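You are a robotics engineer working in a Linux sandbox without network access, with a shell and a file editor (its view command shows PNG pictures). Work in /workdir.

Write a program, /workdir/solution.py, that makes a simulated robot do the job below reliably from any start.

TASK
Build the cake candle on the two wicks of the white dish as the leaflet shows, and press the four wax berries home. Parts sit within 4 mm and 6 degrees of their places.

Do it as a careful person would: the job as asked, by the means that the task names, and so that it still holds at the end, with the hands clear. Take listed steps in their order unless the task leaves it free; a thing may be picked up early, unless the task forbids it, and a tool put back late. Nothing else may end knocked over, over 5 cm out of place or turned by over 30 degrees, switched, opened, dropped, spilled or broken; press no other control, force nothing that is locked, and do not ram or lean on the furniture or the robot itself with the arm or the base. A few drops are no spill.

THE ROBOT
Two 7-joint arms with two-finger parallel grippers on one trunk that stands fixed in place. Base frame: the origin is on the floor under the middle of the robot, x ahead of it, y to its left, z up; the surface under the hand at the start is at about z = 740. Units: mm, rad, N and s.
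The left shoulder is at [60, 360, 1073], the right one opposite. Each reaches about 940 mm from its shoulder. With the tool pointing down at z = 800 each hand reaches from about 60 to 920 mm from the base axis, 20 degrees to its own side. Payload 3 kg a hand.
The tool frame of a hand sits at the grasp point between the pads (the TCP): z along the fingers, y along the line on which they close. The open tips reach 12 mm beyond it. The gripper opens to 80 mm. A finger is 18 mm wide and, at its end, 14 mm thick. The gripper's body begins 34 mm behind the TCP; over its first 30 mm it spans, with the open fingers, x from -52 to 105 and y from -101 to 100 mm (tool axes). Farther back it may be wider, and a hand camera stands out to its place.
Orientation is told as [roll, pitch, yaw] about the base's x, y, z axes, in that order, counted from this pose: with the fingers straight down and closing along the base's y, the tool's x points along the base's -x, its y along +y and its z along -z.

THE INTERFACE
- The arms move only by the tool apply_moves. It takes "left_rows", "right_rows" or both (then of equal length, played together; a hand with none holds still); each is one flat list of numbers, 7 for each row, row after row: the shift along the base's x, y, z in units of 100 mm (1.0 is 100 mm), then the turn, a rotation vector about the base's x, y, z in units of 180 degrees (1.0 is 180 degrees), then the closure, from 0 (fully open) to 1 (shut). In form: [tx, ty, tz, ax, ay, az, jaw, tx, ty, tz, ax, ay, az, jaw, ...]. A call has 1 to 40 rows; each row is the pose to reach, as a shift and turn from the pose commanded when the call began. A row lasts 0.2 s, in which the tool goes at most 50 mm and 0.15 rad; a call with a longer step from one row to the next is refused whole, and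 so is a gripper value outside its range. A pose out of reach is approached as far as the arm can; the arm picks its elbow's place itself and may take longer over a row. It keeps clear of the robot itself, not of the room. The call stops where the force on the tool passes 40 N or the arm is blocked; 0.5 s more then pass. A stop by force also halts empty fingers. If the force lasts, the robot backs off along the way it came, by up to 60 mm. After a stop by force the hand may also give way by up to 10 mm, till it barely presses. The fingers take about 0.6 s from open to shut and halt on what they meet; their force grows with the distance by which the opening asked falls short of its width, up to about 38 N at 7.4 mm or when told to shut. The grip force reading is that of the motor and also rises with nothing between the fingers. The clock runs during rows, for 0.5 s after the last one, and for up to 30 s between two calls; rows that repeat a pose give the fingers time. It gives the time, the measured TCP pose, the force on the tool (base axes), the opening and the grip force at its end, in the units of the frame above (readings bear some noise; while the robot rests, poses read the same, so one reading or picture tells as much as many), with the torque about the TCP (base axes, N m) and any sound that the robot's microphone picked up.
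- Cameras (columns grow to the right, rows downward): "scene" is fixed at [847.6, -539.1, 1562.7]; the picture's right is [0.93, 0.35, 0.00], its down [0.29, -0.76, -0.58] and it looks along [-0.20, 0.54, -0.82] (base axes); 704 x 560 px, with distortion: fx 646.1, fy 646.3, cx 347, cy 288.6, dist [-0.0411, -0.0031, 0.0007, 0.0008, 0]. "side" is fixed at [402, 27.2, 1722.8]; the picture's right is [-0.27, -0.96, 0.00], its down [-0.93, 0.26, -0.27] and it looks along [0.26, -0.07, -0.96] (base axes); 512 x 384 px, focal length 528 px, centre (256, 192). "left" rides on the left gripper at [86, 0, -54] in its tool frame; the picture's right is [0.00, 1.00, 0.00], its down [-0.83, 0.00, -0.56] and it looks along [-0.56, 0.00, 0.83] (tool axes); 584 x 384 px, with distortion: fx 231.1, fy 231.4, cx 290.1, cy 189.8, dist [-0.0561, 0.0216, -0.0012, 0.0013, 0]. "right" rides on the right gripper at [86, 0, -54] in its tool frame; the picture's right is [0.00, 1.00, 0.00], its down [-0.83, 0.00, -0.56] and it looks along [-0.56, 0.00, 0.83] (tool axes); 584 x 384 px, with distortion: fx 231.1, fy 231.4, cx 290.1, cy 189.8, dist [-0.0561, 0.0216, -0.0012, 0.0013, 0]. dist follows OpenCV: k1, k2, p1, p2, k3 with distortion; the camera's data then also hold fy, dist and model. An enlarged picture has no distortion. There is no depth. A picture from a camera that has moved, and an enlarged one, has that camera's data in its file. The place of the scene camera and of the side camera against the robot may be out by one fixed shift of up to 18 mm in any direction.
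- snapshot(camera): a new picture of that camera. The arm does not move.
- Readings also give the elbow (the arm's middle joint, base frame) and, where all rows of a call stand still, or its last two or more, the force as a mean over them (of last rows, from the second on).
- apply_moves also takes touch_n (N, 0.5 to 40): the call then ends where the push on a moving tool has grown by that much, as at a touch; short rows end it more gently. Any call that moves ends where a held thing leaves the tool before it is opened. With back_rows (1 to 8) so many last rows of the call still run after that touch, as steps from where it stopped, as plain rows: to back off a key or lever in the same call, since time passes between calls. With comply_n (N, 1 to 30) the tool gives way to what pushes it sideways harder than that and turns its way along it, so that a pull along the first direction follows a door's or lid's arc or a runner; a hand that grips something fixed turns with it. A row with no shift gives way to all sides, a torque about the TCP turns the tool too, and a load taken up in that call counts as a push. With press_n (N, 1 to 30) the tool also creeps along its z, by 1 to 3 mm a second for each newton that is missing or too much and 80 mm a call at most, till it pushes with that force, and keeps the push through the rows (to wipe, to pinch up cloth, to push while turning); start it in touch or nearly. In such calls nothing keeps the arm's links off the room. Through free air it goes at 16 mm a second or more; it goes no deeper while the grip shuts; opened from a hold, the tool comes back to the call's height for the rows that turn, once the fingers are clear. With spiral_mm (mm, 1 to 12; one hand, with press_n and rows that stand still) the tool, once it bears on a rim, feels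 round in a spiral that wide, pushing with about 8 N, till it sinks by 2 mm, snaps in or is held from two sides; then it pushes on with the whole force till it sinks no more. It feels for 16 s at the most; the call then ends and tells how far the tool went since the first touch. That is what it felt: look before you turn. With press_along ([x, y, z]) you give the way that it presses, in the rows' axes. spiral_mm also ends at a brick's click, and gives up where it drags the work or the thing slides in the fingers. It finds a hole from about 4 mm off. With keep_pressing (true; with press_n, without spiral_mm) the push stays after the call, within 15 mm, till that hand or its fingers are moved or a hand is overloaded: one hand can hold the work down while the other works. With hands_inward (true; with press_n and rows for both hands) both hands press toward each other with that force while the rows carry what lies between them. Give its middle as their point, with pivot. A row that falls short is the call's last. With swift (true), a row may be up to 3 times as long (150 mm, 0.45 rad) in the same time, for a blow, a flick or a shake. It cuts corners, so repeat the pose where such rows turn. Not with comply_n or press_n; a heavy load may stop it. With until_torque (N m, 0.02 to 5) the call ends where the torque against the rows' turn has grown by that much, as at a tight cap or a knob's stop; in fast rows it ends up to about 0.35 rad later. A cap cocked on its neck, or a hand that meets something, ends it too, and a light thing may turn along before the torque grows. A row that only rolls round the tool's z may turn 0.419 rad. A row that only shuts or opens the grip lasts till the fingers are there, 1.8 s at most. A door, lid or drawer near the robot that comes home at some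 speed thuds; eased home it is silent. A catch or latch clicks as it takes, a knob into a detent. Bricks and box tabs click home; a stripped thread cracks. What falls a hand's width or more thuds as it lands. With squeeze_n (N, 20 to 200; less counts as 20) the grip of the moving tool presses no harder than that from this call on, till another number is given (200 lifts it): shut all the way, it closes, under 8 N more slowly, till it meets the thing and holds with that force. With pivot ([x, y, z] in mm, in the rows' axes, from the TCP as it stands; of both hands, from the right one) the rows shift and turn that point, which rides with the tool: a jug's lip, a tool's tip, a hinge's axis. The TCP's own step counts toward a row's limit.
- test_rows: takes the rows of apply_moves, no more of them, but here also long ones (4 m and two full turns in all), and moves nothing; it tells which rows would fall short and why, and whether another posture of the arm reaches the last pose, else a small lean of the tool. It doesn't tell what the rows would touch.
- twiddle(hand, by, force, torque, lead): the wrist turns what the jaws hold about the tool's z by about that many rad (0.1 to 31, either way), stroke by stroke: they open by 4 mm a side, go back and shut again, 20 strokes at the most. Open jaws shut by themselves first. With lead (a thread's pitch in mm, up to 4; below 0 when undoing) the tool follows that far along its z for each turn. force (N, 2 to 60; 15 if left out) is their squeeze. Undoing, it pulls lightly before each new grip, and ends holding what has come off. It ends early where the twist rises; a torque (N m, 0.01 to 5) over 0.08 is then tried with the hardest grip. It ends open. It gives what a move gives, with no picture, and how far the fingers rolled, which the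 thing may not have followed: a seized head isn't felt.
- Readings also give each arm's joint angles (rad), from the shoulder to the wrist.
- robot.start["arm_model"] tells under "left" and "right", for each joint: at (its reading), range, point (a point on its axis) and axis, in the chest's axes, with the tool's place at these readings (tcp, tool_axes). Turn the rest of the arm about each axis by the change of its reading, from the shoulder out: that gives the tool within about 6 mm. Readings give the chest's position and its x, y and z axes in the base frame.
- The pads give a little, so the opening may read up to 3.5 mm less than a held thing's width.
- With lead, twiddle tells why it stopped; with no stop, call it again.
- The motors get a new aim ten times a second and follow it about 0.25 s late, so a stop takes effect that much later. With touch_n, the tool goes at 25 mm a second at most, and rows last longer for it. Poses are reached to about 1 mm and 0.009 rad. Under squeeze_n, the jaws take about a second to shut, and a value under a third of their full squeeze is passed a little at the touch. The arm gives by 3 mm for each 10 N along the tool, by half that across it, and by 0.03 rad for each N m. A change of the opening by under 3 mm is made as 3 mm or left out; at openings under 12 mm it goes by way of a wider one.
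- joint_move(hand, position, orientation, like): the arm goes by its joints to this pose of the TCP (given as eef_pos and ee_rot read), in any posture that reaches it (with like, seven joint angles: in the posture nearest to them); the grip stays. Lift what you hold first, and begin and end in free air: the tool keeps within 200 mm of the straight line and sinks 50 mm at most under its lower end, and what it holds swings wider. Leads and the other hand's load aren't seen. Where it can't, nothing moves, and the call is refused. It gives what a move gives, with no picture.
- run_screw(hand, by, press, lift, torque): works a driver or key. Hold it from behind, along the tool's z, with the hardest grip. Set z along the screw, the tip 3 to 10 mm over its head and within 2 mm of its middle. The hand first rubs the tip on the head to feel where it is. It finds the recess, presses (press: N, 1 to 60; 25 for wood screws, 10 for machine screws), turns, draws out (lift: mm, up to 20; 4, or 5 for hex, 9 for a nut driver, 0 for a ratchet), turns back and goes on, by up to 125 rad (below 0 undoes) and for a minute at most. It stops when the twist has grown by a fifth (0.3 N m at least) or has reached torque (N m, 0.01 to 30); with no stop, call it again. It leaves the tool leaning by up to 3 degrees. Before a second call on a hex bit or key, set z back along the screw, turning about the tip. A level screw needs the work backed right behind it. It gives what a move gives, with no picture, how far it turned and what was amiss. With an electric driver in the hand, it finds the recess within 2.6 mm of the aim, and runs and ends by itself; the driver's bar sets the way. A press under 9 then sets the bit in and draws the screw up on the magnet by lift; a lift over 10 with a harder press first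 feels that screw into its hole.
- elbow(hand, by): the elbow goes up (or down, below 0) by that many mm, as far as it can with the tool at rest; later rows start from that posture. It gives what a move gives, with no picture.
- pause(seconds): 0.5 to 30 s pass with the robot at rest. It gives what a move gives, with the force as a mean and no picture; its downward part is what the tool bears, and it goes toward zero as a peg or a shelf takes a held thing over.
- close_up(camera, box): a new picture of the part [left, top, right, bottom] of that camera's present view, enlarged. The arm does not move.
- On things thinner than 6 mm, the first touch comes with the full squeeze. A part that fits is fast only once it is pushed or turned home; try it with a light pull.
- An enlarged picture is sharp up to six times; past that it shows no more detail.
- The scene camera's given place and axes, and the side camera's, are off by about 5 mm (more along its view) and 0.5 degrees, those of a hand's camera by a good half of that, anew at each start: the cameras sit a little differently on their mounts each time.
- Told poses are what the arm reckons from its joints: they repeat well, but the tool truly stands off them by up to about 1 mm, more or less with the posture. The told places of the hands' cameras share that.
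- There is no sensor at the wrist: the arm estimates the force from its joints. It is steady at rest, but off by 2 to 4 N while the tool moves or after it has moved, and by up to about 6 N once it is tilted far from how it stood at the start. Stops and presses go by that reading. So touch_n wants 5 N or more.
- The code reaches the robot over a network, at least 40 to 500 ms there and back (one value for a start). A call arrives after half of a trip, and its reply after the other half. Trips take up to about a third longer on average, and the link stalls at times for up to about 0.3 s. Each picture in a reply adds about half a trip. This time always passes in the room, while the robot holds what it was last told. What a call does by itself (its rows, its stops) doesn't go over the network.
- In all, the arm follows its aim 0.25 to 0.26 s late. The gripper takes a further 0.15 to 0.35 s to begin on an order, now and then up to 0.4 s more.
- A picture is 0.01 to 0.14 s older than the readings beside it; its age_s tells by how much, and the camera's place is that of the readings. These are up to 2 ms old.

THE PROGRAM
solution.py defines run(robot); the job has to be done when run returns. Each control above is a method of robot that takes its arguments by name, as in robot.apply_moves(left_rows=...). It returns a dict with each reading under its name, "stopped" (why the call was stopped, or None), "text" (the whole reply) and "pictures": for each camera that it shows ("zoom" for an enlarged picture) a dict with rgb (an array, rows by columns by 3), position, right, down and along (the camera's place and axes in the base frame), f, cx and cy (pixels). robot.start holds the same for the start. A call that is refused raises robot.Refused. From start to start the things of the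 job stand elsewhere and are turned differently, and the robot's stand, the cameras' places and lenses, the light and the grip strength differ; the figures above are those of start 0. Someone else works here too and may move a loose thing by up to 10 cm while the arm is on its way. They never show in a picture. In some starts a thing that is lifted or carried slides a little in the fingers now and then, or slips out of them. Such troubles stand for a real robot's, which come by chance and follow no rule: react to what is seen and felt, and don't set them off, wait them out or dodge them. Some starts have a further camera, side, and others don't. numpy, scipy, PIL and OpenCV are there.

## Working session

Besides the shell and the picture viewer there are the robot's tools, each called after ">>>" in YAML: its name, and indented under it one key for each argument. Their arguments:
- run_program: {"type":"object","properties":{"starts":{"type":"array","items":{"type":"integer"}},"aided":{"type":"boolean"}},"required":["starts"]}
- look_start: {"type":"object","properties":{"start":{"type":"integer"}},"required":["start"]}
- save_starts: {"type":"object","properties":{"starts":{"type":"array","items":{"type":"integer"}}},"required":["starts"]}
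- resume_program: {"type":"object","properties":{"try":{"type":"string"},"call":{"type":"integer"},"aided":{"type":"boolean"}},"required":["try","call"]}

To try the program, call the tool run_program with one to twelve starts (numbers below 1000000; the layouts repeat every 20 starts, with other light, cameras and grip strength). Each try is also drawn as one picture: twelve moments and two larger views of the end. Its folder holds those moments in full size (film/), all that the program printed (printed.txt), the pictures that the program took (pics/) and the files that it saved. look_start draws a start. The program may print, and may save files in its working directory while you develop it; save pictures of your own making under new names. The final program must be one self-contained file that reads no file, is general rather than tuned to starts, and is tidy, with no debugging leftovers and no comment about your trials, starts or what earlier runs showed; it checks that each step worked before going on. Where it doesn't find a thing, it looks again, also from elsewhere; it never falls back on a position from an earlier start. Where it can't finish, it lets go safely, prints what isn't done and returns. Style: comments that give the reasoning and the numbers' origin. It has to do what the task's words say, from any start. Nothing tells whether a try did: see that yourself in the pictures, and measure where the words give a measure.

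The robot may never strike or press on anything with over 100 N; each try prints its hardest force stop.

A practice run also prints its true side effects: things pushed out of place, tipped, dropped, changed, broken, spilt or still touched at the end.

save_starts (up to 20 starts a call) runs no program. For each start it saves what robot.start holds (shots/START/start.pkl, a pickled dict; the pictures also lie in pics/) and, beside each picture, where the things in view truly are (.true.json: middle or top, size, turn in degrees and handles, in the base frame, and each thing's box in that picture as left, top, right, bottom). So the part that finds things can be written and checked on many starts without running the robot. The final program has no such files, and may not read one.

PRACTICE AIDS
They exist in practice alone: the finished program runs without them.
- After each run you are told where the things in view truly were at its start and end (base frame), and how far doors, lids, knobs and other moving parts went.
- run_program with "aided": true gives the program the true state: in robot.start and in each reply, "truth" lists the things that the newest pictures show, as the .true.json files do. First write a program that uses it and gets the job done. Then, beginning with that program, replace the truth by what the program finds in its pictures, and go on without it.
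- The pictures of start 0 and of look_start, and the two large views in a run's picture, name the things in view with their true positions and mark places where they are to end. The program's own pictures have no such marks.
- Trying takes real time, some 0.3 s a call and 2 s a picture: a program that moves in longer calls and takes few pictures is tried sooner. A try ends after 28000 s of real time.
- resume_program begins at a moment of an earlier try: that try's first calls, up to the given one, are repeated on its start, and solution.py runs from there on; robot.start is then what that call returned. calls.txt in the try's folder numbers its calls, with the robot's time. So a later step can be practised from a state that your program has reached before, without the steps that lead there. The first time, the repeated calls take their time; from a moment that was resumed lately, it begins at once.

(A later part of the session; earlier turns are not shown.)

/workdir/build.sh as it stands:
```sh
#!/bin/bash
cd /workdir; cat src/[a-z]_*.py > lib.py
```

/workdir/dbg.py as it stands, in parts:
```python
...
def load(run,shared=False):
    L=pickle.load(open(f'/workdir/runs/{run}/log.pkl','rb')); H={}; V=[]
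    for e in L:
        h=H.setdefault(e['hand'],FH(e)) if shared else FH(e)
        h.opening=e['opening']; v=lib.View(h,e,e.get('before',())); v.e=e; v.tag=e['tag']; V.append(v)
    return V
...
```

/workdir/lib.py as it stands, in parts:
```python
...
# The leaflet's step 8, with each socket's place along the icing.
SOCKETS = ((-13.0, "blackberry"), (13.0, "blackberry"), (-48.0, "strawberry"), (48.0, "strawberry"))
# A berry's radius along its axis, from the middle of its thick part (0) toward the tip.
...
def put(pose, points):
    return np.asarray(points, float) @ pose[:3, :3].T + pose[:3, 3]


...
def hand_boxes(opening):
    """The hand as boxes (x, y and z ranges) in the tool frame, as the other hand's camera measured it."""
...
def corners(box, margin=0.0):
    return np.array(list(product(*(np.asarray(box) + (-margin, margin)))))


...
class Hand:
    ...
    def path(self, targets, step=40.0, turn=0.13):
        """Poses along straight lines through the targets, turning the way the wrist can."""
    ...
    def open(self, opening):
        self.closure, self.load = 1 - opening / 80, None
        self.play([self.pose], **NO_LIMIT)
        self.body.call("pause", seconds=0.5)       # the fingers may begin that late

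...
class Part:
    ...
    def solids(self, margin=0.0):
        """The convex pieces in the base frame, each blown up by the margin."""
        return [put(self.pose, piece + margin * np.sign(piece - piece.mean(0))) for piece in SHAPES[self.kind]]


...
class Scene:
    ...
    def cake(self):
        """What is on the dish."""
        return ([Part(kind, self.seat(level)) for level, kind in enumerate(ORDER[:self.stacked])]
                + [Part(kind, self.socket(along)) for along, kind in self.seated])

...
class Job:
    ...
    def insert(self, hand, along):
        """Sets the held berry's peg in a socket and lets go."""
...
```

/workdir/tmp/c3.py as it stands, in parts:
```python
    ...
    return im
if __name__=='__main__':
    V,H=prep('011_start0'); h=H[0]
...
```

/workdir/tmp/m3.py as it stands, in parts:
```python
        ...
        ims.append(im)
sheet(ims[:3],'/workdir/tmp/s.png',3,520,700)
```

```bash
cd /workdir && cat src/f_scene.py; sed -n 1,290p src/g_job.py
```

```text
# ---------------------------------------------------------------------------------------------
# What stands where
# ---------------------------------------------------------------------------------------------
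LEAFLET_LEAN = np.radians(17)          # it leans back by about 20 degrees
LEAFLET_TOP = TABLE + 280


class Scene:
    """The latest knowledge of the table, and how much room it leaves a hand."""

    def __init__(self):
        self.dish = None
        self.stacked = 0               # layers of ORDER that are on the wicks
        self.seated = []               # entries of SOCKETS whose berry is in ...
        self.pressed = []              # ... and has snapped home
        self.loose = []                # layers and berries that lie about
        self.clutter = np.zeros((0, 3))
        self.near, self.foot = 0.0, frame((2000, 0, TABLE))

    def seat(self, level):
        """Where the layer with this index belongs."""
        return raised(self.dish.pose, DISH_TOP + sum(THICKNESS[kind] for kind in ORDER[:level]))

    def socket(self, along):
        """Where the berry at this place along the icing belongs."""
        return self.seat(len(ORDER)) @ frame((along, 0, -BASE))

    def cake(self):
        """What is on the dish."""
        return ([Part(kind, self.seat(level)) for level, kind in enumerate(ORDER[:self.stacked])]
                + [Part(kind, self.socket(along)) for along, kind in self.seated])

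    def wicks(self):
        return put(self.dish.pose, [(along, 0, z) for along in WICKS for z in np.arange(WICK_TOP, DISH_TOP, -4)])

    def obstacles(self, but=None):
        parts = [self.dish] + self.cake() + self.loose
        return np.vstack([self.clutter, self.wicks()] + [part.surface() for part in parts if part is not but])

    def beyond_foot(self, points):
        return put(inv(self.foot), points)[..., 0]

    def room(self, pose, opening, obstacles, load=None):
        """A hand's least distance from the obstacles and the leaflet (30 at most), and from the table."""
        boxes = hand_boxes(opening)
        if load is not None:
            held = np.vstack(load.solids())
            boxes = np.r_[boxes, [np.c_[held.min(0), held.max(0)]]]
        points = put(pose, np.vstack([corners(box) for box in boxes]))
        low = points[points[:, 2] < LEAFLET_TOP]
        leaflet = (low[:, 2] - TABLE) * np.sin(LEAFLET_LEAN) - self.beyond_foot(low) * np.cos(LEAFLET_LEAN)
        close = np.all((obstacles > points.min(0) - 30) & (obstacles < points.max(0) + 30), 1)
        local = put(inv(pose), obstacles[close])
        outside = np.maximum(np.maximum(boxes[:, None, :, 0] - local, local - boxes[:, None, :, 1]), 0)
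        return min(norm(outside, axis=2).min(initial=30), leaflet.min(initial=30)), points[:, 2].min() - TABLE

    def free_spots(self, radius):
        """Places on the table with this much room round them, the roomiest first."""
        obstacles = self.obstacles()
        spots = GRID[::5, ::5].reshape(-1, 2)
        spots = spots[(spots[:, 0] > self.near + 60) & (np.abs(spots[:, 1]) < 300)]
        spots = spots[self.beyond_foot(np.c_[spots, np.full(len(spots), TABLE)]) < -100]
        to_any = KDTree(obstacles[:, :2]).query(spots)[0]
        # The palm is 101 mm to either side and 46 mm over the finger tips.
        to_tall = KDTree(obstacles[obstacles[:, 2] > TABLE + 30, :2]).query(spots)[0]
        merit = np.minimum(to_any, radius + 35) + 0.4 * np.minimum(to_tall, 140) - 0.04 * norm(spots - (550, 0), axis=1)
        return [spots[k] for k in np.argsort(-merit) if to_any[k] > radius]

    def has_grown(self, views):
        """Whether the next layer's colour shows where its top face belongs."""
        if self.stacked == len(ORDER):
            return False
        kind = ORDER[self.stacked]
        face = put(self.seat(self.stacked), slab(LAYER, [(5, THICKNESS[kind])]))
        shown = np.concatenate([view.mask(kind)[view.covered([face]) * view.clear() > 0] for view in views])
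        note('face', kind, shown.mean())
        return np.count_nonzero(shown) > 0.7 * len(shown)

    def update(self, views):
        """Finds the dish and the loose layers roughly."""
        self.near, self.foot = table_ends(views)
        barred = self.beyond_foot(np.dstack([GRID, np.full(GRID.shape[:2], TABLE)])) > -4
        dish = find_slab(views, "dish", barred, set(ORDER[:self.stacked + (self.dish is not None)]) - {"cream"})
        if dish is None:
            raise Trouble("the dish does not show")
        if self.dish is not None and abs(wrap(yaw_of(dish.pose) - yaw_of(self.dish.pose))) > np.pi / 2:
            dish.pose = dish.pose @ flat(0, 0, 0, np.pi)        # keeps the sockets' sides as they were
        self.dish, self.loose = dish, []
        self.stacked += self.has_grown(views)                   # one that slid home by itself
        barred |= footprint(dish, 3)
        for kind in ORDER[self.stacked:]:
            layer = find_slab(views, kind, barred)
            if layer is not None:
                self.loose.append(layer)
                barred |= footprint(layer, -3)

    def add_berries(self, views):
        """Finds the berries that are not yet seated; other red things are larger or lie off the table."""
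        cake = self.cake()
        for kind in PROFILE:
            points = [point for point in find_berries(views, kind)
                      if self.beyond_foot(point) < 0 and all(norm(point - part.place) > 12 for part in cake if part.is_berry)]
            wanted = sum(entry[1] == kind and entry not in self.seated for entry in SOCKETS)
            for point in points[:wanted]:
                seeing = [view for view in views if view.sample(view.pixels(point[None]), view.clear())[0]]
                closest = sorted(seeing, key=lambda view: norm(view.eye - point))[:4]
                self.loose.append(Part(kind, lying_berry(closest, kind, point)[0]))

    def add_clutter(self, views):
        blocks = [block.surface() for block in find_blocks(views)]
        self.clutter = np.vstack(blocks + [find_clutter(views, [self.dish] + self.cake() + self.loose, self.near, self.foot)])


# ---------------------------------------------------------------------------------------------
# The job
# ---------------------------------------------------------------------------------------------
CRUISE = TABLE + 140       # with the TCP this high, a held part clears the finished cake
HOVER = 50.0               # the last look at a part is taken from this far over its grasp
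LAYER_OPENING = 63.0       # leaves 6.5 mm to either side; neighbours may lie close
LAYER_SQUEEZE = 30.0
BERRY_SQUEEZE = 20.0       # the least there is; the full 38 N crush a berry
BERRY_OPENING = 30.0
BERRY_READINGS = (14, 23)
SLOT = 8.0                 # between the peg's 5.4 mm and the base's 14.4 mm
# The tool's pose on an upright berry that leaves the base 2 mm clear of the tips; a berry's pose
# on the sides of a level hand's fingers; and from where that hand's camera sees the peg level.
FROM_ABOVE = frame((0, 0, BASE + 2 + FINGER_TIP)) @ DOWN
RESTING = axes((BASE - FINGER_HALF, 0, 2), (0, 0, 1), (-1, 0, 0))
LOOKING_ON = frame((-85, 0, 60))
ASIDES = ((0, 0), (2, 0), (-2, 0), (0, 2), (0, -2))      # a search round the aim; chamfers catch from 2 mm off
ATTEMPTS = 5
# Left-hand survey poses (position, yaw, pitch) that see the table's middle from five sides.
SURVEY = (((600, 170, 1000), 0, 12), ((660, 40, 990), 35, 0), ((660, 60, 980), -75, 25),
          ((590, 250, 990), -165, 34), ((560, 330, 980), -70, 5))


@dataclass(eq=False)
class Grasp:
    cost: float            # about 1 for each thing that is a little awkward
    hand: Hand
    pose: np.ndarray
    opening: float
    readings: tuple        # the least and the greatest opening that it may read when shut
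    square: bool = False   # it lets a berry be stood up


class Job:
    def __init__(self, robot):
        self.body = Body(robot)
        self.hands = self.body.hands
        self.scene = Scene()
        self.calibrated = self.up_to_date = False

    # -- Getting about --------------------------------------------------------------------------
    def is_free(self, hand, pose, obstacles, margin, opening=None):
        room = self.scene.room(pose, opening or hand.opening, obstacles, hand.load)
        return min(room) >= margin and np.isfinite(hand.strain(pose))

    def travel(self, hand, target, opening=None):
        """Goes straight up, across and straight down, by the way that strains the arm least."""
        start, obstacles = hand.pose, self.scene.obstacles()
        widest = max(hand.opening, opening or 0)
        middle = (530, np.clip((start[1, 3] + target[1, 3]) / 2, -250, 250), CRUISE)

        def stops(pose):
            """Between both ends the hand may stand upright, or turn over the table's middle."""
            upright = aim(pose[:3, 3], np.degrees(yaw_and_lean(pose)[0]))
            return [], [upright], [frame(middle, turn_of(pose))], [frame(middle, turn_of(upright))]

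        def effort(way):
            return 0.15 * len(way) + max(hand.strain(pose) for pose in hand.path([at_least(pose, CRUISE) for pose in way], 60, 0.2))

        ways = [[start, *first, *second, target] for first, second in product(stops(start), stops(target))]
        for way, z in product(sorted(ways, key=effort), CRUISE + np.array([0, 40, 100])):
            route = [at_least(pose, z) for pose in way]
            climb = len(hand.path(route[:1], 25))
            if all(self.is_free(hand, pose, obstacles, 10, widest) for pose in hand.path(route, 25)[climb:]) and hand.can(*route):
                hand.move(route[0])
                hand.move(*route[1:], target, opening=opening)
                return
        raise Trouble(f"the {hand.name} hand has no free way")

    def park(self, hand):
        """Out of the other hand's way and out of its pictures."""
        target = aim((480, 420 * hand.side, 1050))
        if gap(hand.pose, target)[0] < 10:
            return
        if self.scene.dish is None or hand.pose[2, 3] > CRUISE + 90 and hand.pose[0, 3] < 680:
            hand.move(target)
        else:
            self.travel(hand, target)
        hand.untwist()

    def stereo(self, hand, point, before=()):
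        """Close-ups of a berry from either side of where the hand is, as far out as there is room."""
        here, obstacles, views = hand.pose, self.scene.obstacles(), []
        for side in (-1, 1):
            # Going back as well brings the berry out from behind the fingers.
            sideways = (side * here[:3, 1] - 0.7 * here[:3, 0]) * (1, 1, 0)
            pose = here
            for _ in range(4):
                if self.is_free(hand, frame(10 * sideways) @ pose, obstacles, 5):
                    pose = frame(10 * sideways) @ pose
            hand.move(pose)
            views.append(hand.close_up(around(point, 30), before))
        hand.move(here)
        return views

    # -- Knowing the table ----------------------------------------------------------------------
    def survey(self):
        views = []
        for hand in self.hands:
            self.park(self.body.other(hand))
            own = []
            for (x, y, z), yaw, pitch in SURVEY:
                hand.move(aim((x, y * hand.side, z), yaw * hand.side, pitch), opening=80)
                own.append(hand.snapshot())
            self.park(hand)
            for _ in range(2):         # the second round starts from a better idea of the wood
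                hand.wood = np.median([view.wood() for view in own], 0)
            views += own
        scene = self.scene
        scene.update(views)
        if not self.calibrated:
            for hand in self.hands:
                calibrate(hand, [view for view in views if view.hand is hand], [scene.dish] + scene.loose)
            self.calibrated = True
            scene.update(views)
        for part in [scene.dish] + scene.loose:
            hidden = [solid for other in scene.cake() for solid in other.solids(3)]
            part.pose = fit(part.kind, part.pose, [view for view in views if view.shows(part.place)], (5, 5, 0, 0, 0, 0.1), 8, hidden)[0]
        scene.add_berries(views)
        scene.add_clutter(views)

    def lying(self, kind):
        """The loose part of this kind that lies nearest to the dish."""
        parts = [part for part in self.scene.loose if part.kind == kind]
        if not parts:
            raise Trouble(f"no {kind} shows")
        return min(parts, key=lambda part: norm(part.place - self.scene.dish.place))

    # -- Taking up and setting down ---------------------------------------------------------------
    def choose(self, part, grasps):
        """The index of the least awkward grasp that the arm reaches and that has room."""
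        obstacles, rated = self.scene.obstacles(part), []
        for grasp in grasps:
            distance, angle = gap(grasp.hand.pose, raised(grasp.pose, HOVER))
            grasp.cost += min(distance / 60 + 2 * angle, 0.8) + 0.1 * (grasp.hand.side * grasp.pose[1, 3] < 0)
            grasp.cost += grasp.hand.strain(grasp.pose) + grasp.hand.strain(at_least(grasp.pose, CRUISE))
        for index, grasp in sorted(enumerate(grasps), key=lambda entry: entry[1].cost):
            if np.isinf(grasp.cost) or (len(rated) > 5 and grasp.cost > min(rated)[0]):
                break
            room, height = self.scene.room(grasp.pose, grasp.opening, obstacles)
            if room > 1.2 and height > 1.2:
                rated.append((grasp.cost + max(0, 8 - room) ** 2 / 16, index))
        for _, index in sorted(rated)[:12]:
            grasp = grasps[index]
            self.park(self.body.other(grasp.hand))
            if grasp.hand.can(at_least(grasp.pose, CRUISE), grasp.pose):
                return index
        raise Trouble(f"there is no room to take the {part.kind}")

    def measure(self, hand, part):
        """Looks closely at a lying part from over it."""
        if part.is_berry:
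            views = self.stereo(hand, part.place)
            pose, agreement = lying_berry(views, part.kind, berry_near(views, part.kind, part.place), part.pose)
        else:
            berries = [solid for other in self.scene.loose if other.is_berry for solid in other.solids(2)]
            pose, agreement = fit(part.kind, part.pose, [hand.snapshot()], (8, 8, 0.3, 0, 0, 0.15), 10, berries)
        note('measure', part.kind, pose[:3, 3], gap(pose, part.pose), np.degrees(np.arccos(pose[2, 2])), agreement)
        if agreement < 0.55:
            raise Trouble(f"the {part.kind} is not where it was")
        part.pose = pose

    def take(self, part, grasps):
        """Takes up a part by the best of grasps(part), looking again when the hand is over it."""
        options = grasps(part)
        for _ in range(4):
            index = self.choose(part, options)
            planned = options[index]
            hand = planned.hand
            self.travel(hand, raised(planned.pose, HOVER), planned.opening)
            self.measure(hand, part)
            options = grasps(part)
            grasp = options[index]
            distance, angle = gap(planned.pose, grasp.pose)
            room, height = self.scene.room(grasp.pose, grasp.opening, self.scene.obstacles(part))
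            if distance < 9 and angle < 0.3 and room > 0.8 and height > -0.5 and np.isfinite(hand.strain(grasp.pose)):
                break
        else:
            raise Trouble(f"the {part.kind} keeps looking different")
        grasp.pose = raised(grasp.pose, max(0, 1.2 - height))
        note('grasp', hand.name, grasp.cost, grasp.square, grasp.pose[:3, 3], np.degrees(yaw_and_lean(grasp.pose)[1]), self.scene.room(grasp.pose, grasp.opening, self.scene.obstacles(part)))
        hand.move(raised(grasp.pose, HOVER - 10), opening=grasp.opening)
        if hand.feel(grasp.pose) > 3:
            raise Trouble(f"the fingers met something on their way round the {part.kind}")
        hand.settle(grasp.pose)
        hand.shut(BERRY_SQUEEZE if part.is_berry else LAYER_SQUEEZE)
        reading = hand.opening
        note('shut', reading, hand.reading('finger_force'))
        if not grasp.readings[0] < reading < grasp.readings[1]:
            hand.open(grasp.opening)
            raise Trouble(f"the fingers shut to {reading:.0f} mm on the {part.kind}")
        hand.load = Part(part.kind, inv(hand.pose) @ part.pose)
        self.scene.loose.remove(part)
        hand.move(raised(hand.pose, 25), step=10)
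        self.check_grip(hand)
        return grasp

    def check_grip(self, hand):
        if not hand.is_holding():
            raise Trouble(f"the {hand.load.kind} slipped out of the {hand.name} hand")

    def free_place(self, hand):
        """The hand's pose that has its load on a free part of the table."""
        load, obstacles = hand.load, self.scene.obstacles()
        # A layer is laid flat. A berry is let down by an upright hand and topples as it will.
        grip = DOWN if load.is_berry else inv(load.pose)
        lowest = put(grip, np.vstack([*load.solids(), corners(hand_boxes(0)[0], 1)]))[:, 2].min()
        yaws = sorted(np.radians(np.arange(0, 360, 30)), key=lambda yaw: gap(flat(0, 0, 0, yaw) @ grip, hand.pose)[1])
        for spot, yaw in product(self.scene.free_spots(24 if load.is_berry else 34)[:200], yaws):
            pose = flat(*spot, TABLE - lowest, yaw) @ grip
            if hand.strain(pose) < 0.5 and self.scene.room(pose, hand.opening + 12, obstacles, load)[0] > 7:
                return pose
        raise Trouble(f"there is no room to lay down the {load.kind}")

    def set_down(self, hand):
        """Lays down what the hand holds, feeling its way: something may have been moved there."""
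        for _ in range(3):
            pose = self.free_place(hand)
            self.travel(hand, at_least(pose, CRUISE))
            short = hand.feel(pose)
            self.check_grip(hand)
            part = Part(hand.load.kind, hand.pose @ hand.load.pose)
            if short < 8:
                break
            self.scene.clutter = np.vstack([self.scene.clutter, part.surface() - short * UP])
        else:
            raise Trouble(f"the {part.kind} finds no bare table")
        self.scene.loose.append(part)
        hand.open(hand.opening + 12)
        hand.move(raised(hand.pose, HOVER))
        return part

    # -- The layers -------------------------------------------------------------------------------
    def release(self, hand, grip, obstacles):
        """How the hand with this grip (its pose on the layer) best lets go: cost, turn and height.

        Under the palm the wicks' ends would meet the hand before the lowest layers are down, so
        those slide the last 30 mm or less, guided by the wicks.
        """
        options = [(np.inf, 0, 0)]
        for turn in (0, np.pi):
            pose = self.scene.seat(self.scene.stacked) @ flat(0, 0, 0, turn) @ grip
            strain = hand.strain(pose) + hand.strain(at_least(pose, CRUISE))
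            for lift in np.arange(0, 42 if np.isfinite(strain) else 0, 3):
                if self.scene.room(raised(pose, lift), LAYER_OPENING, obstacles)[0] > 1.5:
                    options.append((strain + lift / 60 + 0.02 * gap(pose, hand.pose)[1], turn, lift))
                    break
        return min(options)

    def layer_grasps(self, layer):
        grasps, wicks = [], self.scene.wicks()
        for offset, pitch, hand in product((0, 14, -14, 28, -28, 42, -42), (0, 12, -12, 24, -24), self.hands):
            # The tips' lowest corner ends 2.5 mm over the underside, below the cream's beads.
            height = 2.5 + FINGER_TIP * np.cos(np.radians(pitch)) + FINGER_HALF * abs(np.sin(np.radians(pitch)))
            grip = aim((offset, 0, height), 0, pitch)
            # A hand that cannot reach the dish may still bring the layer nearer.
            cost = abs(offset) / 35 + abs(pitch) / 30 + min(self.release(hand, grip, wicks)[0], 9)
            grasps += [Grasp(cost, hand, layer.pose @ flat(0, 0, 0, turn) @ grip, LAYER_OPENING, (45, 53)) for turn in (0, np.pi)]
        return grasps

    def sight_dish(self, hand, view):
        """Measures the dish anew, from what shows of it past the cake and the hand's load."""
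        scene = self.scene
        hidden = [solid for part in scene.cake() for solid in part.solids(3)]
        if hand.load is not None:
            hidden += [put(view.tool, solid) for solid in hand.load.solids(2)]
        pose, agreement = fit("dish", scene.dish.pose, [view], (5, 5, 0.3, 0, 0, 0.1), 6, hidden)
        note('dish', pose[:3, 3], gap(pose, scene.dish.pose), agreement)
        if agreement < 0.55:
            return False
        scene.dish.pose = pose
        return True

    def sight_layer(self, hand, view):
        """Measures the held layer anew: it may have slid in the fingers."""
        layer = hand.load
        pose, agreement = fit(layer.kind, layer.pose, [view], (8, 0.5, 2, 0.01, 0.1, 0.02), 10, holder=hand)
        if agreement < 0.5:
            raise Trouble(f"the {layer.kind} does not sit in the hand as it did")
        if layer.kind == "cream":
            # Its glossy beads make it look shorter than it is, so the nearer hole has the last word.
            # The dark of that begins under a chamfer 2 mm deep.
            along = max(WICKS, key=lambda along: put(pose, (along, 0, 0))[0])
            hole = hole_near(view, view.tool @ pose @ frame((along, 0, THICKNESS["cream"] - 2)))
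            pose = pose if hole is None else pose @ frame(hole * (1, 0, 0))
        note('held', put(inv(layer.pose), pose[:3, 3]), np.degrees(turn_of(inv(layer.pose) @ pose)), agreement)
        layer.pose = pose

    def thread(self, hand):
        """Lowers the held layer over the wicks and lets go of it."""
```

```bash
cd /workdir && sed -n 290,600p src/g_job.py; cat dbg.py
```

```text
        """Lowers the held layer over the wicks and lets go of it."""
        scene, layer = self.scene, hand.load
        cost, turn, _ = self.release(hand, inv(layer.pose), scene.obstacles(scene.dish))
        if np.isinf(cost):
            raise Trouble(f"the {hand.name} hand cannot bring the {layer.kind} to the dish")

        def with_underside_at(z, aside=(0, 0)):
            seat = scene.seat(scene.stacked)
            return seat @ flat(*aside, z - seat[2, 3], turn) @ inv(layer.pose)

        tips = TABLE + WICK_TOP
        self.travel(hand, with_underside_at(tips + 14))
        for aside in ((0, 0), *ASIDES):
            for _ in range(3):
                self.check_grip(hand)
                view = hand.snapshot()
                self.sight_layer(hand, view)
                if not self.sight_dish(hand, view):
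                    # The layer may be hiding it: look past the layer's side.
                    here = hand.pose
                    self.travel(hand, at_least(here @ frame((-30, -90 * np.sign(here[0, 1]), 0)), CRUISE + 20))
                    if not self.sight_dish(hand, hand.snapshot()):
                        raise Trouble("the dish is not where it was")
                    self.travel(hand, with_underside_at(tips + 14))
                distance, angle = gap(hand.pose, with_underside_at(tips + 14))
                if distance < 4 and angle < 0.05:
                    break
                hand.move(with_underside_at(tips + 14))
            hand.move(with_underside_at(tips + 4, aside), step=5)
            hand.settle(with_underside_at(tips + 4, aside))
            lift = self.release(hand, inv(layer.pose), scene.obstacles(scene.dish))[2]
            # Wicks that miss the holes stop the layer at their tips, 24 mm or more short.
            short = hand.feel(with_underside_at(scene.seat(scene.stacked)[2, 3] + lift, aside), 6, 4)
            note('thread', lift, short, hand.reading('wrist_force'))
            self.check_grip(hand)
            if short < 8:
                break
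            hand.move(with_underside_at(tips + 14), step=15)
        else:
            raise Trouble(f"the {layer.kind} does not go over the wicks")
        hand.open(LAYER_OPENING)
        hand.move(at_least(hand.pose, CRUISE), step=20)

    def add_layer(self):
        scene = self.scene
        layer = self.lying(ORDER[scene.stacked])
        for berry in [part for part in scene.loose if part.is_berry]:
            if KDTree(layer.surface()).query(berry.surface())[0].min() < 3.5:       # lies on it or leans on it
                self.set_down(self.take(berry, self.body_grasps).hand)
        hand = self.take(layer, self.layer_grasps).hand
        self.thread(hand)
        if not scene.has_grown([hand.snapshot()]):
            raise Trouble(f"the {layer.kind} does not show on the cake")
        scene.stacked += 1

    # -- The berries ------------------------------------------------------------------------------
    def square_grasps(self, berry, along):
        """Grasps across the berry's axis that leave its base clear of the fingers, on the camera's side."""
        axis, grasps = berry.pose[:3, 2], []
        at_socket = {hand: self.facing_cake(hand, along, FROM_ABOVE)[0] if abs(axis[2]) < 0.7 else np.inf for hand in self.hands}
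        for pitch, roll, depth, hand in product((0, 10, -10), (0, 10, -10, 20, -20), (4.5, 6, 7.5), self.hands):
            # The fingers keep 1.5 mm behind the base's plane over the 8 mm to either side of the axis.
            edge = put(berry.pose, (0, 0, BASE + 1.5 + 8 * abs(np.tan(np.radians(pitch)))))
            square = axes(edge, -axis, across(-UP, axis)) @ frame(turn=(np.radians(roll), 0, 0))
            pose = square @ frame(turn=(0, np.radians(pitch), 0)) @ frame((-FINGER_HALF, 0, -depth))
            cost = abs(pitch) / 20 + abs(roll) / 20 + (depth - 4.5) / 6 + at_socket[hand]
            grasps.append(Grasp(cost, hand, pose, BERRY_OPENING, BERRY_READINGS, square=True))
        return grasps

    def body_grasps(self, berry):
        """Grasps round the body, to move it to where there is room; best across its axis."""
        axis, grasps = berry.pose[:3, 2], []
        heading = np.degrees(np.arctan2(axis[1], axis[0]))
        leans = ((0, 0), (15, 0), (-15, 0), (30, 0), (-30, 0), (0, 12), (0, -12), (15, 12), (15, -12), (-15, 12), (-15, -12))
        for yaw, (pitch, roll), depth in product(range(0, 360, 15), leans, (4.5, 7, 9)):
            pose = aim(berry.place, heading + yaw, pitch, roll) @ frame((0, 0, -depth))
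            widths = put(inv(pose), berry.surface())[:, 1]
            pose = pose @ frame((0, (widths.max() + widths.min()) / 2, 0))
            cost = 4 + 3 * (axis @ pose[:3, 1]) ** 2 + abs(pitch) / 40 + abs(roll) / 15 + (depth - 4.5) / 4
            grasps += [Grasp(cost, hand, pose, np.ptp(widths) + 9, (13, 34)) for hand in self.hands]
        return grasps

    def sight_berry(self, watcher, guess, kind, before=()):
        """The pose of a berry that the other hand bears, as the watcher's own arm reckons it."""
        views = self.stereo(watcher, guess[:3, 3], before)
        guess = frame(berry_near(views, kind, guess[:3, 3]) - guess[:3, 3]) @ guess
        pose, agreement = fit(kind, guess, views, (3, 3, 3, 0.2, 0.2, 0), 5)
        note('sight', watcher.name, pose[:3, 3], pose[:3, 2], agreement)
        if agreement < 0.5 or pose[2, 2] < 0.93:
            raise Trouble(f"the {kind} does not stand upright")
        return pose

    def meeting_place(self, hand):
        """Where the held berry is stood up: its pose as the hand faces it, and as the other hand does."""
        helper, obstacles = self.body.other(hand), self.scene.obstacles()
        # Far from the table's edge, a berry that slips does not roll off it.
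        spots = sorted(product(range(480, 661, 20), range(-120, 121, 40)), key=lambda spot: abs(spot[1]) / 2 - spot[0])
        for height, spot, swing in product((160, 190, 220), spots, np.radians([10, 0])):
            mine, theirs = [flat(*spot, TABLE + height, (swing - np.pi / 2) * each.side) for each in (hand, helper)]
            poses = [(hand, mine @ inv(hand.load.pose)), (hand, mine @ FROM_ABOVE), (hand, raised(mine @ FROM_ABOVE, HOVER)),
                     (helper, theirs @ inv(RESTING)), (helper, theirs @ LOOKING_ON @ inv(RESTING))]
            if all(each.strain(pose) < 0.2 and self.is_free(each, pose, obstacles, 20, 40) for each, pose in poses):
                return mine, theirs
        raise Trouble("there is no room for the hands to meet")

    def support(self, helper, hand, place):
        """Brings the helper's fingers under the base of the berry that the hand holds near this place."""
        berry = hand.load
        self.travel(helper, place @ LOOKING_ON @ inv(RESTING), BERRY_OPENING)
        self.check_grip(hand)
        seen = self.sight_berry(helper, hand.pose @ berry.pose, berry.kind, hand.finger_tips())
        note('peg', put(inv(hand.pose @ berry.pose) @ seen, (0, 0, BASE)))
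        under = frame(put(seen, (0, 0, BASE - 1)) - put(place, (0, 0, BASE))) @ place @ inv(RESTING)
        # At first the slot is as wide as it can be without letting the base in.
        helper.move(raised(under @ frame((0, 0, -40)), -14), raised(under, -14), step=20, opening=12.5)
        helper.settle(raised(under, -14))
        short = helper.feel(under, 6, 2)
        note('under', short, helper.reading('wrist_force'), helper.opening)
        if short > 4 or not hand.is_holding():
            helper.move(raised(under, -14), raised(under @ frame((0, 0, -60)), -14), step=20)
            raise Trouble(f"the {berry.kind}'s peg does not go between the fingers")
        helper.open(SLOT)
        note('slot', helper.opening, helper.reading('finger_force'))

    def stand_up(self, hand):
        """Turns a grip across a berry into one from its tip.

        The hand holds the berry upright, and the helper's fingers come under its base with the
        peg between them. There it rests while the hand lets go and comes again from above.
        The helper never grips: the jaws meet a thing as thin as the peg with their full squeeze.
        """
        helper, berry = self.body.other(hand), hand.load
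        berry.pose = axes(berry.place, (0, 0, 1), berry.pose[:3, 2])
        mine, theirs = self.meeting_place(hand)
        self.travel(hand, mine @ inv(berry.pose))
        self.support(helper, hand, theirs)
        hand.open(BERRY_OPENING + 4)
        back = hand.pose @ frame((0, 0, -40))
        hand.move(back, raised(back, HOVER), step=20)
        for _ in range(3):
            hand.move(raised(mine @ FROM_ABOVE, HOVER), step=20)
            seen = helper.pose @ RESTING
            with suppress(Trouble):        # however it looks, it is safer in the hand than left to fall
                seen = self.sight_berry(hand, seen, berry.kind)
            note('rests', put(inv(helper.pose), seen[:3, 3]))
            seen = frame(seen[:3, 3] - mine[:3, 3]) @ mine
            hand.move(raised(seen @ FROM_ABOVE, 25))
            if hand.feel(seen @ FROM_ABOVE) < 3:
                hand.settle(seen @ FROM_ABOVE)
                break
        hand.shut(BERRY_SQUEEZE)
        note('taken', hand.opening, hand.reading('finger_force'))
        hand.load = Part(berry.kind, inv(hand.pose) @ seen)
        helper.open(20)
        helper.move(helper.pose @ frame((0, 0, -60)), step=20)
        self.check_grip(hand)

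    def inspect(self, hand):
        """Measures how the peg sticks out of the hand: the other hand's camera sees it from two sides."""
        watcher, berry = self.body.other(hand), hand.load
        place = np.array([np.clip(hand.pose[0, 3], 480, 620), np.clip(hand.pose[1, 3], -120, 120), CRUISE + 5])
        # At this pitch the camera looks level; at 230 mm its fingers clear the turning palm.
        self.travel(watcher, watcher.facing(place - 20 * UP, 230, -90 * watcher.side, -56))
        views = []
        for yaw in (-40, -140):
            self.travel(hand, aim(place, yaw * hand.side))
            views.append(watcher.close_up(around(put(hand.pose @ berry.pose, (0, 0, BASE)), 25), hand.finger_tips()))
        views.append(hand.close_up(around(put(hand.pose, berry.place), 25)))
        self.check_grip(hand)
        pose, agreement = fit(berry.kind, berry.pose, views, (3, 1, 3, 0.2, 0.2, 0), 6, holder=hand)
        note('inspect', berry.place, pose[:3, 3], pose[:3, 2], put(pose, (0, 0, PEG_END)), agreement)
        if agreement < 0.5 or pose[2, 2] > -0.9:
            raise Trouble(f"the {berry.kind} is askew in the hand")
        berry.pose = axes(pose[:3, 3], (1, 0, 0), pose[:3, 2])
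        self.park(watcher)

    def look_at_socket(self, hand, along, grip):
        """A berry's place for a hand with this grip, and a close-up of it.

        That is taken from 20 degrees off the vertical, where an error in height matters little.
        """
        scene, turn = self.scene, flat(0, 0, 0, self.facing_cake(hand, along, grip)[1])
        self.travel(hand, at_least(scene.socket(along) @ turn @ grip @ frame((-45, 0, 0)), CRUISE), None if hand.load else 40)
        view = hand.snapshot()
        hidden = [solid for part in scene.cake() if part.is_berry for solid in part.solids(2)]
        hidden += [put(view.tool, solid) for solid in hand.load.solids(2)] if hand.load else []
        icing, agreement = fit(ORDER[-1], scene.seat(len(ORDER) - 1), [view], (4, 4, 0.7, 0, 0, 0.05), 8, hidden)
        note('icing', put(inv(scene.seat(len(ORDER) - 1)), icing[:3, 3]), agreement)
        if agreement < 0.55:
            raise Trouble("the cake is not where it was")
        scene.dish.pose = flat(*icing[:2, 3], scene.dish.place[2], yaw_of(icing))
        return scene.socket(along) @ turn, hand.close_up(around(put(scene.socket(along), (0, 0, BASE / 2)), 20))

    def facing_cake(self, hand, along, grip):
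        """The cost and the turn of the easier way to hold the hand over a socket, closing across the cake."""
        poses = [(self.scene.socket(along) @ flat(0, 0, 0, turn) @ grip, turn) for turn in (0, np.pi)]
        return min((hand.strain(pose) + hand.strain(raised(pose, 50) @ frame((-45, 0, 0))) + 0.05 * gap(pose, hand.pose)[1], turn)
                   for pose, turn in poses)

    def insert(self, hand, along):
        """Sets the held berry's peg in a socket and lets go."""
        berry = hand.load
        for asides in (ASIDES[:1], ASIDES[:1], ASIDES):      # after a miss it may have slid in the fingers
            self.inspect(hand)
            place, view = self.look_at_socket(hand, along, inv(berry.pose))
            hole = hole_near(view, raised(place, BASE - 0.6))        # the dark begins within its chamfer
            if hole is None:
                raise Trouble(f"the {berry.kind}'s socket does not show")
            place = place @ frame(hole)
            hand.move(at_least(place @ inv(berry.pose), CRUISE))
            for aside in asides:
                self.check_grip(hand)
                over, inside = [place @ frame((*aside, height)) @ inv(berry.pose) for height in (16, 1)]
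                hand.move(over, step=10)
                hand.settle(over, 0.4)
                # The peg runs in freely but for its last 1.2 mm; beside the socket it stops at its full length.
                short = hand.feel(inside, 6, 1.5)
                note('insert', short, hand.reading('wrist_force'), hand.opening)
                self.check_grip(hand)
                if short < 3 or self.body.snapped:
                    hand.open(28)
                    return
                hand.move(raised(hand.pose, 10), step=10)
        raise Trouble(f"the {berry.kind}'s peg does not find its socket")

    def press_home(self, along, kind):
        """Presses on the standing berry's tip with the shut fingers, harder and harder till it snaps in."""
        scene = self.scene
        grip = frame((0, 0, PROFILE[kind][-1][0] + FINGER_TIP)) @ DOWN
        hand = min(self.hands, key=lambda hand: self.facing_cake(hand, along, grip)[0] + gap(hand.pose, scene.socket(along))[0] / 1000)
        self.park(self.body.other(hand))
        place, view = self.look_at_socket(hand, along, grip)
        pose, agreement = fit(kind, raised(place, 1), [view], (2, 2, 0.5, 0, 0, 0), 5)
        note('stands', put(inv(place), pose[:3, 3]), agreement)
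        if agreement < 0.5 or gap(pose, place)[0] > 7:
            scene.seated.remove((along, kind))
            raise Trouble(f"the {kind} does not stand in its socket")
        place[:2, 3] = pose[:2, 3]
        hand.shut(BERRY_SQUEEZE)
        hand.move(at_least(place @ grip, CRUISE), raised(place @ grip, 12), step=20)
        short = hand.feel(raised(place @ grip, -3), 5, 1.5)
        note('touch', short, hand.pose[:3, 3], hand.reading('wrist_force'))
        for force in range(8, 29, 2):      # the wax bears 30 N
            if self.body.snapped:
                break
            hand.play([hand.pose] * 4, press_n=force)
            note('press', force, hand.pose[:3, 3], hand.reading('wrist_force'))
        hand.move(at_least(hand.pose, CRUISE), step=15)
        if not self.body.snapped:
            raise Trouble(f"the {kind} does not snap home")
        scene.pressed.append((along, kind))

    def add_berry(self, along, kind):
        scene = self.scene
        if (along, kind) not in scene.seated:
            berry = self.lying(kind)
            for _ in range(3):
                grasp = self.take(berry, lambda part: self.square_grasps(part, along) + self.body_grasps(part))
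                if grasp.square:
                    break
                berry = self.set_down(grasp.hand)
            else:
                raise Trouble(f"the {kind} cannot be taken across its axis")
            self.stand_up(grasp.hand)
            self.body.snapped = False      # it may snap home as early as it is set in
            self.insert(grasp.hand, along)
            scene.seated.append((along, kind))
        self.press_home(along, kind)

    # -- The whole --------------------------------------------------------------------------------
    def clear_hands(self):
        """Draws both hands out of whatever they were at, lays down what they hold and parks them."""
        for hand in self.hands:
            if not hand.is_holding():
                hand.load = None
        for hand in sorted(self.hands, key=lambda hand: (hand.load is not None, -hand.pose[2, 3])):
            is_level = hand.pose[2, 2] > -0.4
            hand.play(hand.path([at_least(hand.pose @ frame((0, 0, -50 * is_level)), CRUISE)], 15))
            if hand.load is not None:
                self.set_down(hand)
            self.park(hand)

    def achieve(self, is_done, step):
        """Takes the step till its goal is reached, starting afresh after each trouble."""
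        for _ in range(ATTEMPTS):
            try:
                if not self.up_to_date:
                    self.clear_hands()
                    self.survey()
                    self.up_to_date = True
                if not is_done():
                    step()
                return True
            except Trouble as trouble:
                print(f"Starting afresh: {trouble}.")
                note('TROUBLE', trouble)
                self.up_to_date = False
        return False

    def work(self):
        scene = self.scene
        if all(self.achieve(lambda: scene.stacked > level, self.add_layer) for level in range(len(ORDER))):
            for entry in SOCKETS:
                self.achieve(lambda: entry in scene.pressed, lambda: self.add_berry(*entry))
        for _ in range(3):
            with suppress(Trouble):
                self.clear_hands()
                break
        missing = [f"the {kind} layer" for kind in ORDER[scene.stacked:]]
        missing += [f"a {kind}" for along, kind in SOCKETS if (along, kind) not in scene.pressed]
        print(f"Not done: {', '.join(missing)}." if missing else "The cake candle is built and its berries are home.")
"development only: records every view and call"
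import pickle, numpy as np, time
import lib
LOG=[]; CALLS=[]
def attach(robot):
    oi=lib.View.__init__
    def init(s,hand,picture,before=()):
        oi(s,hand,picture,before); s.n=len(LOG)
        st=hand.body.state
        LOG.append(dict(picture,before=before,tools={h.name:p for h,p in s.tools.items()},tag=TAG[0],hand=hand.name,opening=s.opening,told=hand.told_mount,mount=hand.mount,wood=hand.wood,t=st['t'],state={k:v for k,v in st.items() if k.startswith(('left_','right_'))}))
    lib.View.__init__=init
TAG=['']
def save(): pickle.dump(LOG,open('log.pkl','wb'))
class FH:
    def __init__(s,e): s.name=e['hand']; s.told_mount=e['told']; s.mount=e['mount']; s.wood=e['wood']; s.opening=e['opening']; s.side=1 if s.name=='left' else -1; s.body=type('B',(),{'hands':[]})
def load(run,shared=False):
    L=pickle.load(open(f'/workdir/runs/{run}/log.pkl','rb')); H={}; V=[]
    for e in L:
        h=H.setdefault(e['hand'],FH(e)) if shared else FH(e)
        h.opening=e['opening']; v=lib.View(h,e,e.get('before',())); v.e=e; v.tag=e['tag']; V.append(v)
    return V
def fmt(x):
    if isinstance(x,(tuple,list,np.ndarray)) and np.ndim(x)>0: return '['+' '.join(fmt(y) for y in x)+']'
    if isinstance(x,(float,np.floating,np.ndarray)): return f'{float(x):.2f}' if abs(x)<10 else f'{float(x):.1f}'
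    return str(x)
NOTES=[]
def note(*a):
    NOTES.append(f'{len(LOG)-1} c{NC[0]} '+' '.join(fmt(x) for x in a))
NC=[0]
lib.note=note
def count(robot):
    for n in('apply_moves','snapshot','close_up','test_rows','pause','joint_move','elbow'):
        def wrap(f,n=n):
            def g(*a,**k):
                NC[0]+=1; r=f(*a,**k)
                t=r.get('text','') if isinstance(r,dict) else ''
                if 'sound' in t or 'heard' in t or 'click' in t or 'thud' in t: note('SOUND',[l for l in t.split('\n') if any(w in l for w in('sound','heard','click','thud'))])
                if n=='test_rows' and 'in reach' not in t or 'fall short' in t and 'eef' not in t: note('CANNOT',t[:300].replace('\n',' | '))
                return r
            return g
        setattr(robot,n,wrap(getattr(robot,n)))
def finish():
    save(); open('notes.txt','w').write('\n'.join(NOTES)+'\n')
def checkpoints(names=('add_layer','add_berry','stand_up','insert','press_home','thread')):
    "saves the job's state as each step begins"
    for n in names:
        def wrap(f,n):
            def g(job,*a,**k):
                r=job.body.robot; job.body.robot=None
                st=job.body.state; job.body.state={k:v for k,v in st.items() if k!='pictures'}
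                pickle.dump(job,open(f'state_{NC[0]}.pkl','wb')); job.body.robot=r; job.body.state=st
                note('>>',n,*[getattr(x,'name',x) for x in a])
                return f(job,*a,**k)
            return g
        setattr(lib.Job,n,wrap(getattr(lib.Job,n),n))
def restore(robot,run,call):
    job=pickle.load(open(f'/workdir/runs/{run}/state_{call}.pkl','rb')); job.body.robot=robot; NC[0]=call
    for h in job.hands:
        if not hasattr(h,'first_angles'): h.first_angles=np.array([0.2,-0.1,0.08,2.2,0,1,0.3])
    return job
```

```bash
cd /workdir && for r in 44 45 46 49; do echo == $r; ls runs/034_start$r | head -30; cat runs/034_start$r/notes.txt | grep -v slab | tail -25 | cut -c1-200; done
```

```text
== 44
calls.txt
film
film.png
log.pkl
notes.txt
pics
printed.txt
solution.py
state_108.pkl
state_133.pkl
state_26.pkl
state_58.pkl
state_84.pkl
11 c26 face brown 0.00
11 c26 face brown 0.00
11 c26 >> add_layer
12 c31 measure brown [770.8 161.9 740.0] [0.83 0.05] 0.00 0.13
12 c31 TROUBLE the brown is not where it was
22 c58 face brown 0.00
22 c58 >> add_layer
22 c58 TROUBLE there is no room to take the brown
27 c72 untwist left [-0.29 -0.35 0.14 2.50 0.06 0.99 -0.19] None
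32 c84 untwist right [-0.05 -0.35 -0.09 2.50 -0.04 0.98 -0.11] None
32 c84 face brown 0.00
32 c84 >> add_layer
32 c84 TROUBLE there is no room to take the brown
42 c108 face brown 0.00
42 c108 >> add_layer
42 c108 TROUBLE there is no room to take the brown
47 c122 untwist left [-0.30 -0.36 0.15 2.50 0.07 0.99 -0.20] None
52 c133 face brown 0.00
52 c133 >> add_layer
52 c133 TROUBLE there is no room to take the brown
== 45
calls.txt
film
film.png
log.pkl
notes.txt
pics
printed.txt
solution.py
state_100.pkl
state_125.pkl
state_26.pkl
state_50.pkl
state_76.pkl
11 c26 face brown 0.00
11 c26 face brown 0.00
11 c26 >> add_layer
11 c26 TROUBLE there is no room to take the brown
21 c50 face brown 0.00
21 c50 >> add_layer
21 c50 TROUBLE there is no room to take the brown
26 c64 untwist left [-0.28 -0.35 0.13 2.50 0.06 0.99 -0.19] None
31 c76 untwist right [-0.03 -0.36 -0.11 2.50 -0.05 0.99 -0.11] None
31 c76 face brown 0.00
31 c76 >> add_layer
31 c76 TROUBLE there is no room to take the brown
41 c100 face brown 0.00
41 c100 >> add_layer
41 c100 TROUBLE there is no room to take the brown
46 c114 untwist left [-0.27 -0.35 0.12 2.49 0.05 1.00 -0.18] None
51 c125 face brown 0.00
51 c125 >> add_layer
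51 c125 TROUBLE there is no room to take the brown
== 46
calls.txt
film
film.png
log.pkl
notes.txt
pics
printed.txt
solution.py
state_100.pkl
state_124.pkl
state_26.pkl
state_50.pkl
state_76.pkl
11 c26 face brown 0.00
11 c26 face brown 0.00
11 c26 >> add_layer
11 c26 TROUBLE there is no room to take the brown
21 c50 face brown 0.00
21 c50 >> add_layer
21 c50 TROUBLE there is no room to take the brown
26 c64 untwist left [-0.04 -0.35 -0.10 2.50 -0.04 0.99 -0.12] None
31 c76 untwist right [0.16 -0.36 -0.29 2.50 -0.12 1.00 -0.05] None
31 c76 face brown 0.00
31 c76 >> add_layer
31 c76 TROUBLE there is no room to take the brown
41 c100 face brown 0.00
41 c100 >> add_layer
41 c100 TROUBLE there is no room to take the brown
51 c124 face brown 0.00
51 c124 >> add_layer
51 c124 TROUBLE there is no room to take the brown
== 49
calls.txt
film
film.png
log.pkl
notes.txt
pics
printed.txt
solution.py
state_101.pkl
state_117.pkl
state_155.pkl
state_165.pkl
state_176.pkl
state_205.pkl
state_229.pkl
state_255.pkl
state_26.pkl
state_279.pkl
state_37.pkl
state_49.pkl
state_62.pkl
state_75.pkl
state_88.pkl
32 c164 shut 49.2 27.6
32 c165 >> thread right
33 c169 hole [0.21 0.04 0.00] 21.4
33 c169 held [-0.43 -0.04 0.22] [0.06 0.14 0.34] 0.94
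33 c169 dish [527.7 -180.4 740.0] [0.60 0.00] 1.00
33 c172 thread 0 0.77 [1.30 1.50 1.10]
34 c176 face cream 0.97
34 c176 >> add_layer
34 c176 TROUBLE there is no room to take the yellow
34 c182 untwist right [-0.12 -0.35 -0.02 2.50 -0.01 0.99 -0.13] None
39 c194 untwist left [-0.26 -0.36 0.12 2.51 0.05 0.98 -0.18] None
44 c205 face yellow 0.00
44 c205 >> add_layer
44 c205 TROUBLE there is no room to take the yellow
54 c229 face yellow 0.00
54 c229 >> add_layer
54 c229 TROUBLE there is no room to take the yellow
59 c243 untwist left [-0.29 -0.35 0.14 2.50 0.05 0.99 -0.19] None
64 c255 untwist right [-0.12 -0.35 -0.02 2.50 -0.01 0.99 -0.14] None
64 c255 face yellow 0.00
64 c255 >> add_layer
64 c255 TROUBLE there is no room to take the yellow
74 c279 face yellow 0.00
74 c279 >> add_layer
74 c279 TROUBLE there is no room to take the yellow
```

```bash
cd /workdir && ./build.sh && cat > tmp/map.py <<'E'
import sys; sys.path.insert(0,'/workdir')
from lib import *
import dbg,pickle
def draw(job,extra=None,S=1.0):
    sc=job.scene
    img=np.full((int(720*S),int(1000*S),3),255,np.uint8)
    def px(p): 
        p=np.atleast_2d(p); return np.c_[(500-p[:,1])*S,(1000-p[:,0])*S].astype(np.int32)
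    for z in sorted(set(np.round(sc.clutter[:,2]))):
        pts=sc.clutter[np.round(sc.clutter[:,2])==z]
        c=cv2.applyColorMap(np.uint8([[np.clip((z-740)*4,0,255)]]),cv2.COLORMAP_JET)[0,0].tolist()
        for q in px(pts): cv2.circle(img,tuple(q.tolist()),1,c,-1)
    cols={'brown':(20,60,120),'cream':(160,160,160),'pink':(180,120,255),'yellow':(0,200,230),'green':(60,200,60),'dish':(0,0,0),'blackberry':(90,0,60),'strawberry':(0,0,255)}
    for p in [sc.dish]+sc.cake()+sc.loose:
        for s in p.solids(): cv2.polylines(img,[cv2.convexHull(px(s))],True,cols[p.kind],2)
    cv2.line(img,*[tuple(q.tolist()) for q in px(put(sc.foot,[(0,-500,0),(0,500,0)]))],(0,0,0),1)
    cv2.line(img,*[tuple(q.tolist()) for q in px(np.array([(sc.near,-500,0),(sc.near,500,0)]))],(0,0,0),1)
    if extra:
        for pose,op in extra:
            for b in hand_boxes(op)[[0,3,6,9]]: cv2.polylines(img,[cv2.convexHull(px(put(pose,corners(b))))],True,(255,0,255),1)
    return img
if __name__=='__main__':
    ims=[]
    for a in sys.argv[1:]:
        r,c=a.split(':'); job=pickle.load(open(f'runs/{r}/state_{c}.pkl','rb')); im=draw(job,S=0.9); cv2.putText(im,a,(10,20),0,0.6,(0,0,0)); ims.append(im)
    if len(ims)%2: ims.append(ims[0]*0)
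    cv2.imwrite('tmp/s.png',np.vstack([np.hstack(ims[i:i+2]) for i in range(0,len(ims),2)]))
E
python tmp/map.py 034_start44:58 034_start45:26 034_start46:26 034_start49:205
```

```text
(no output)
```

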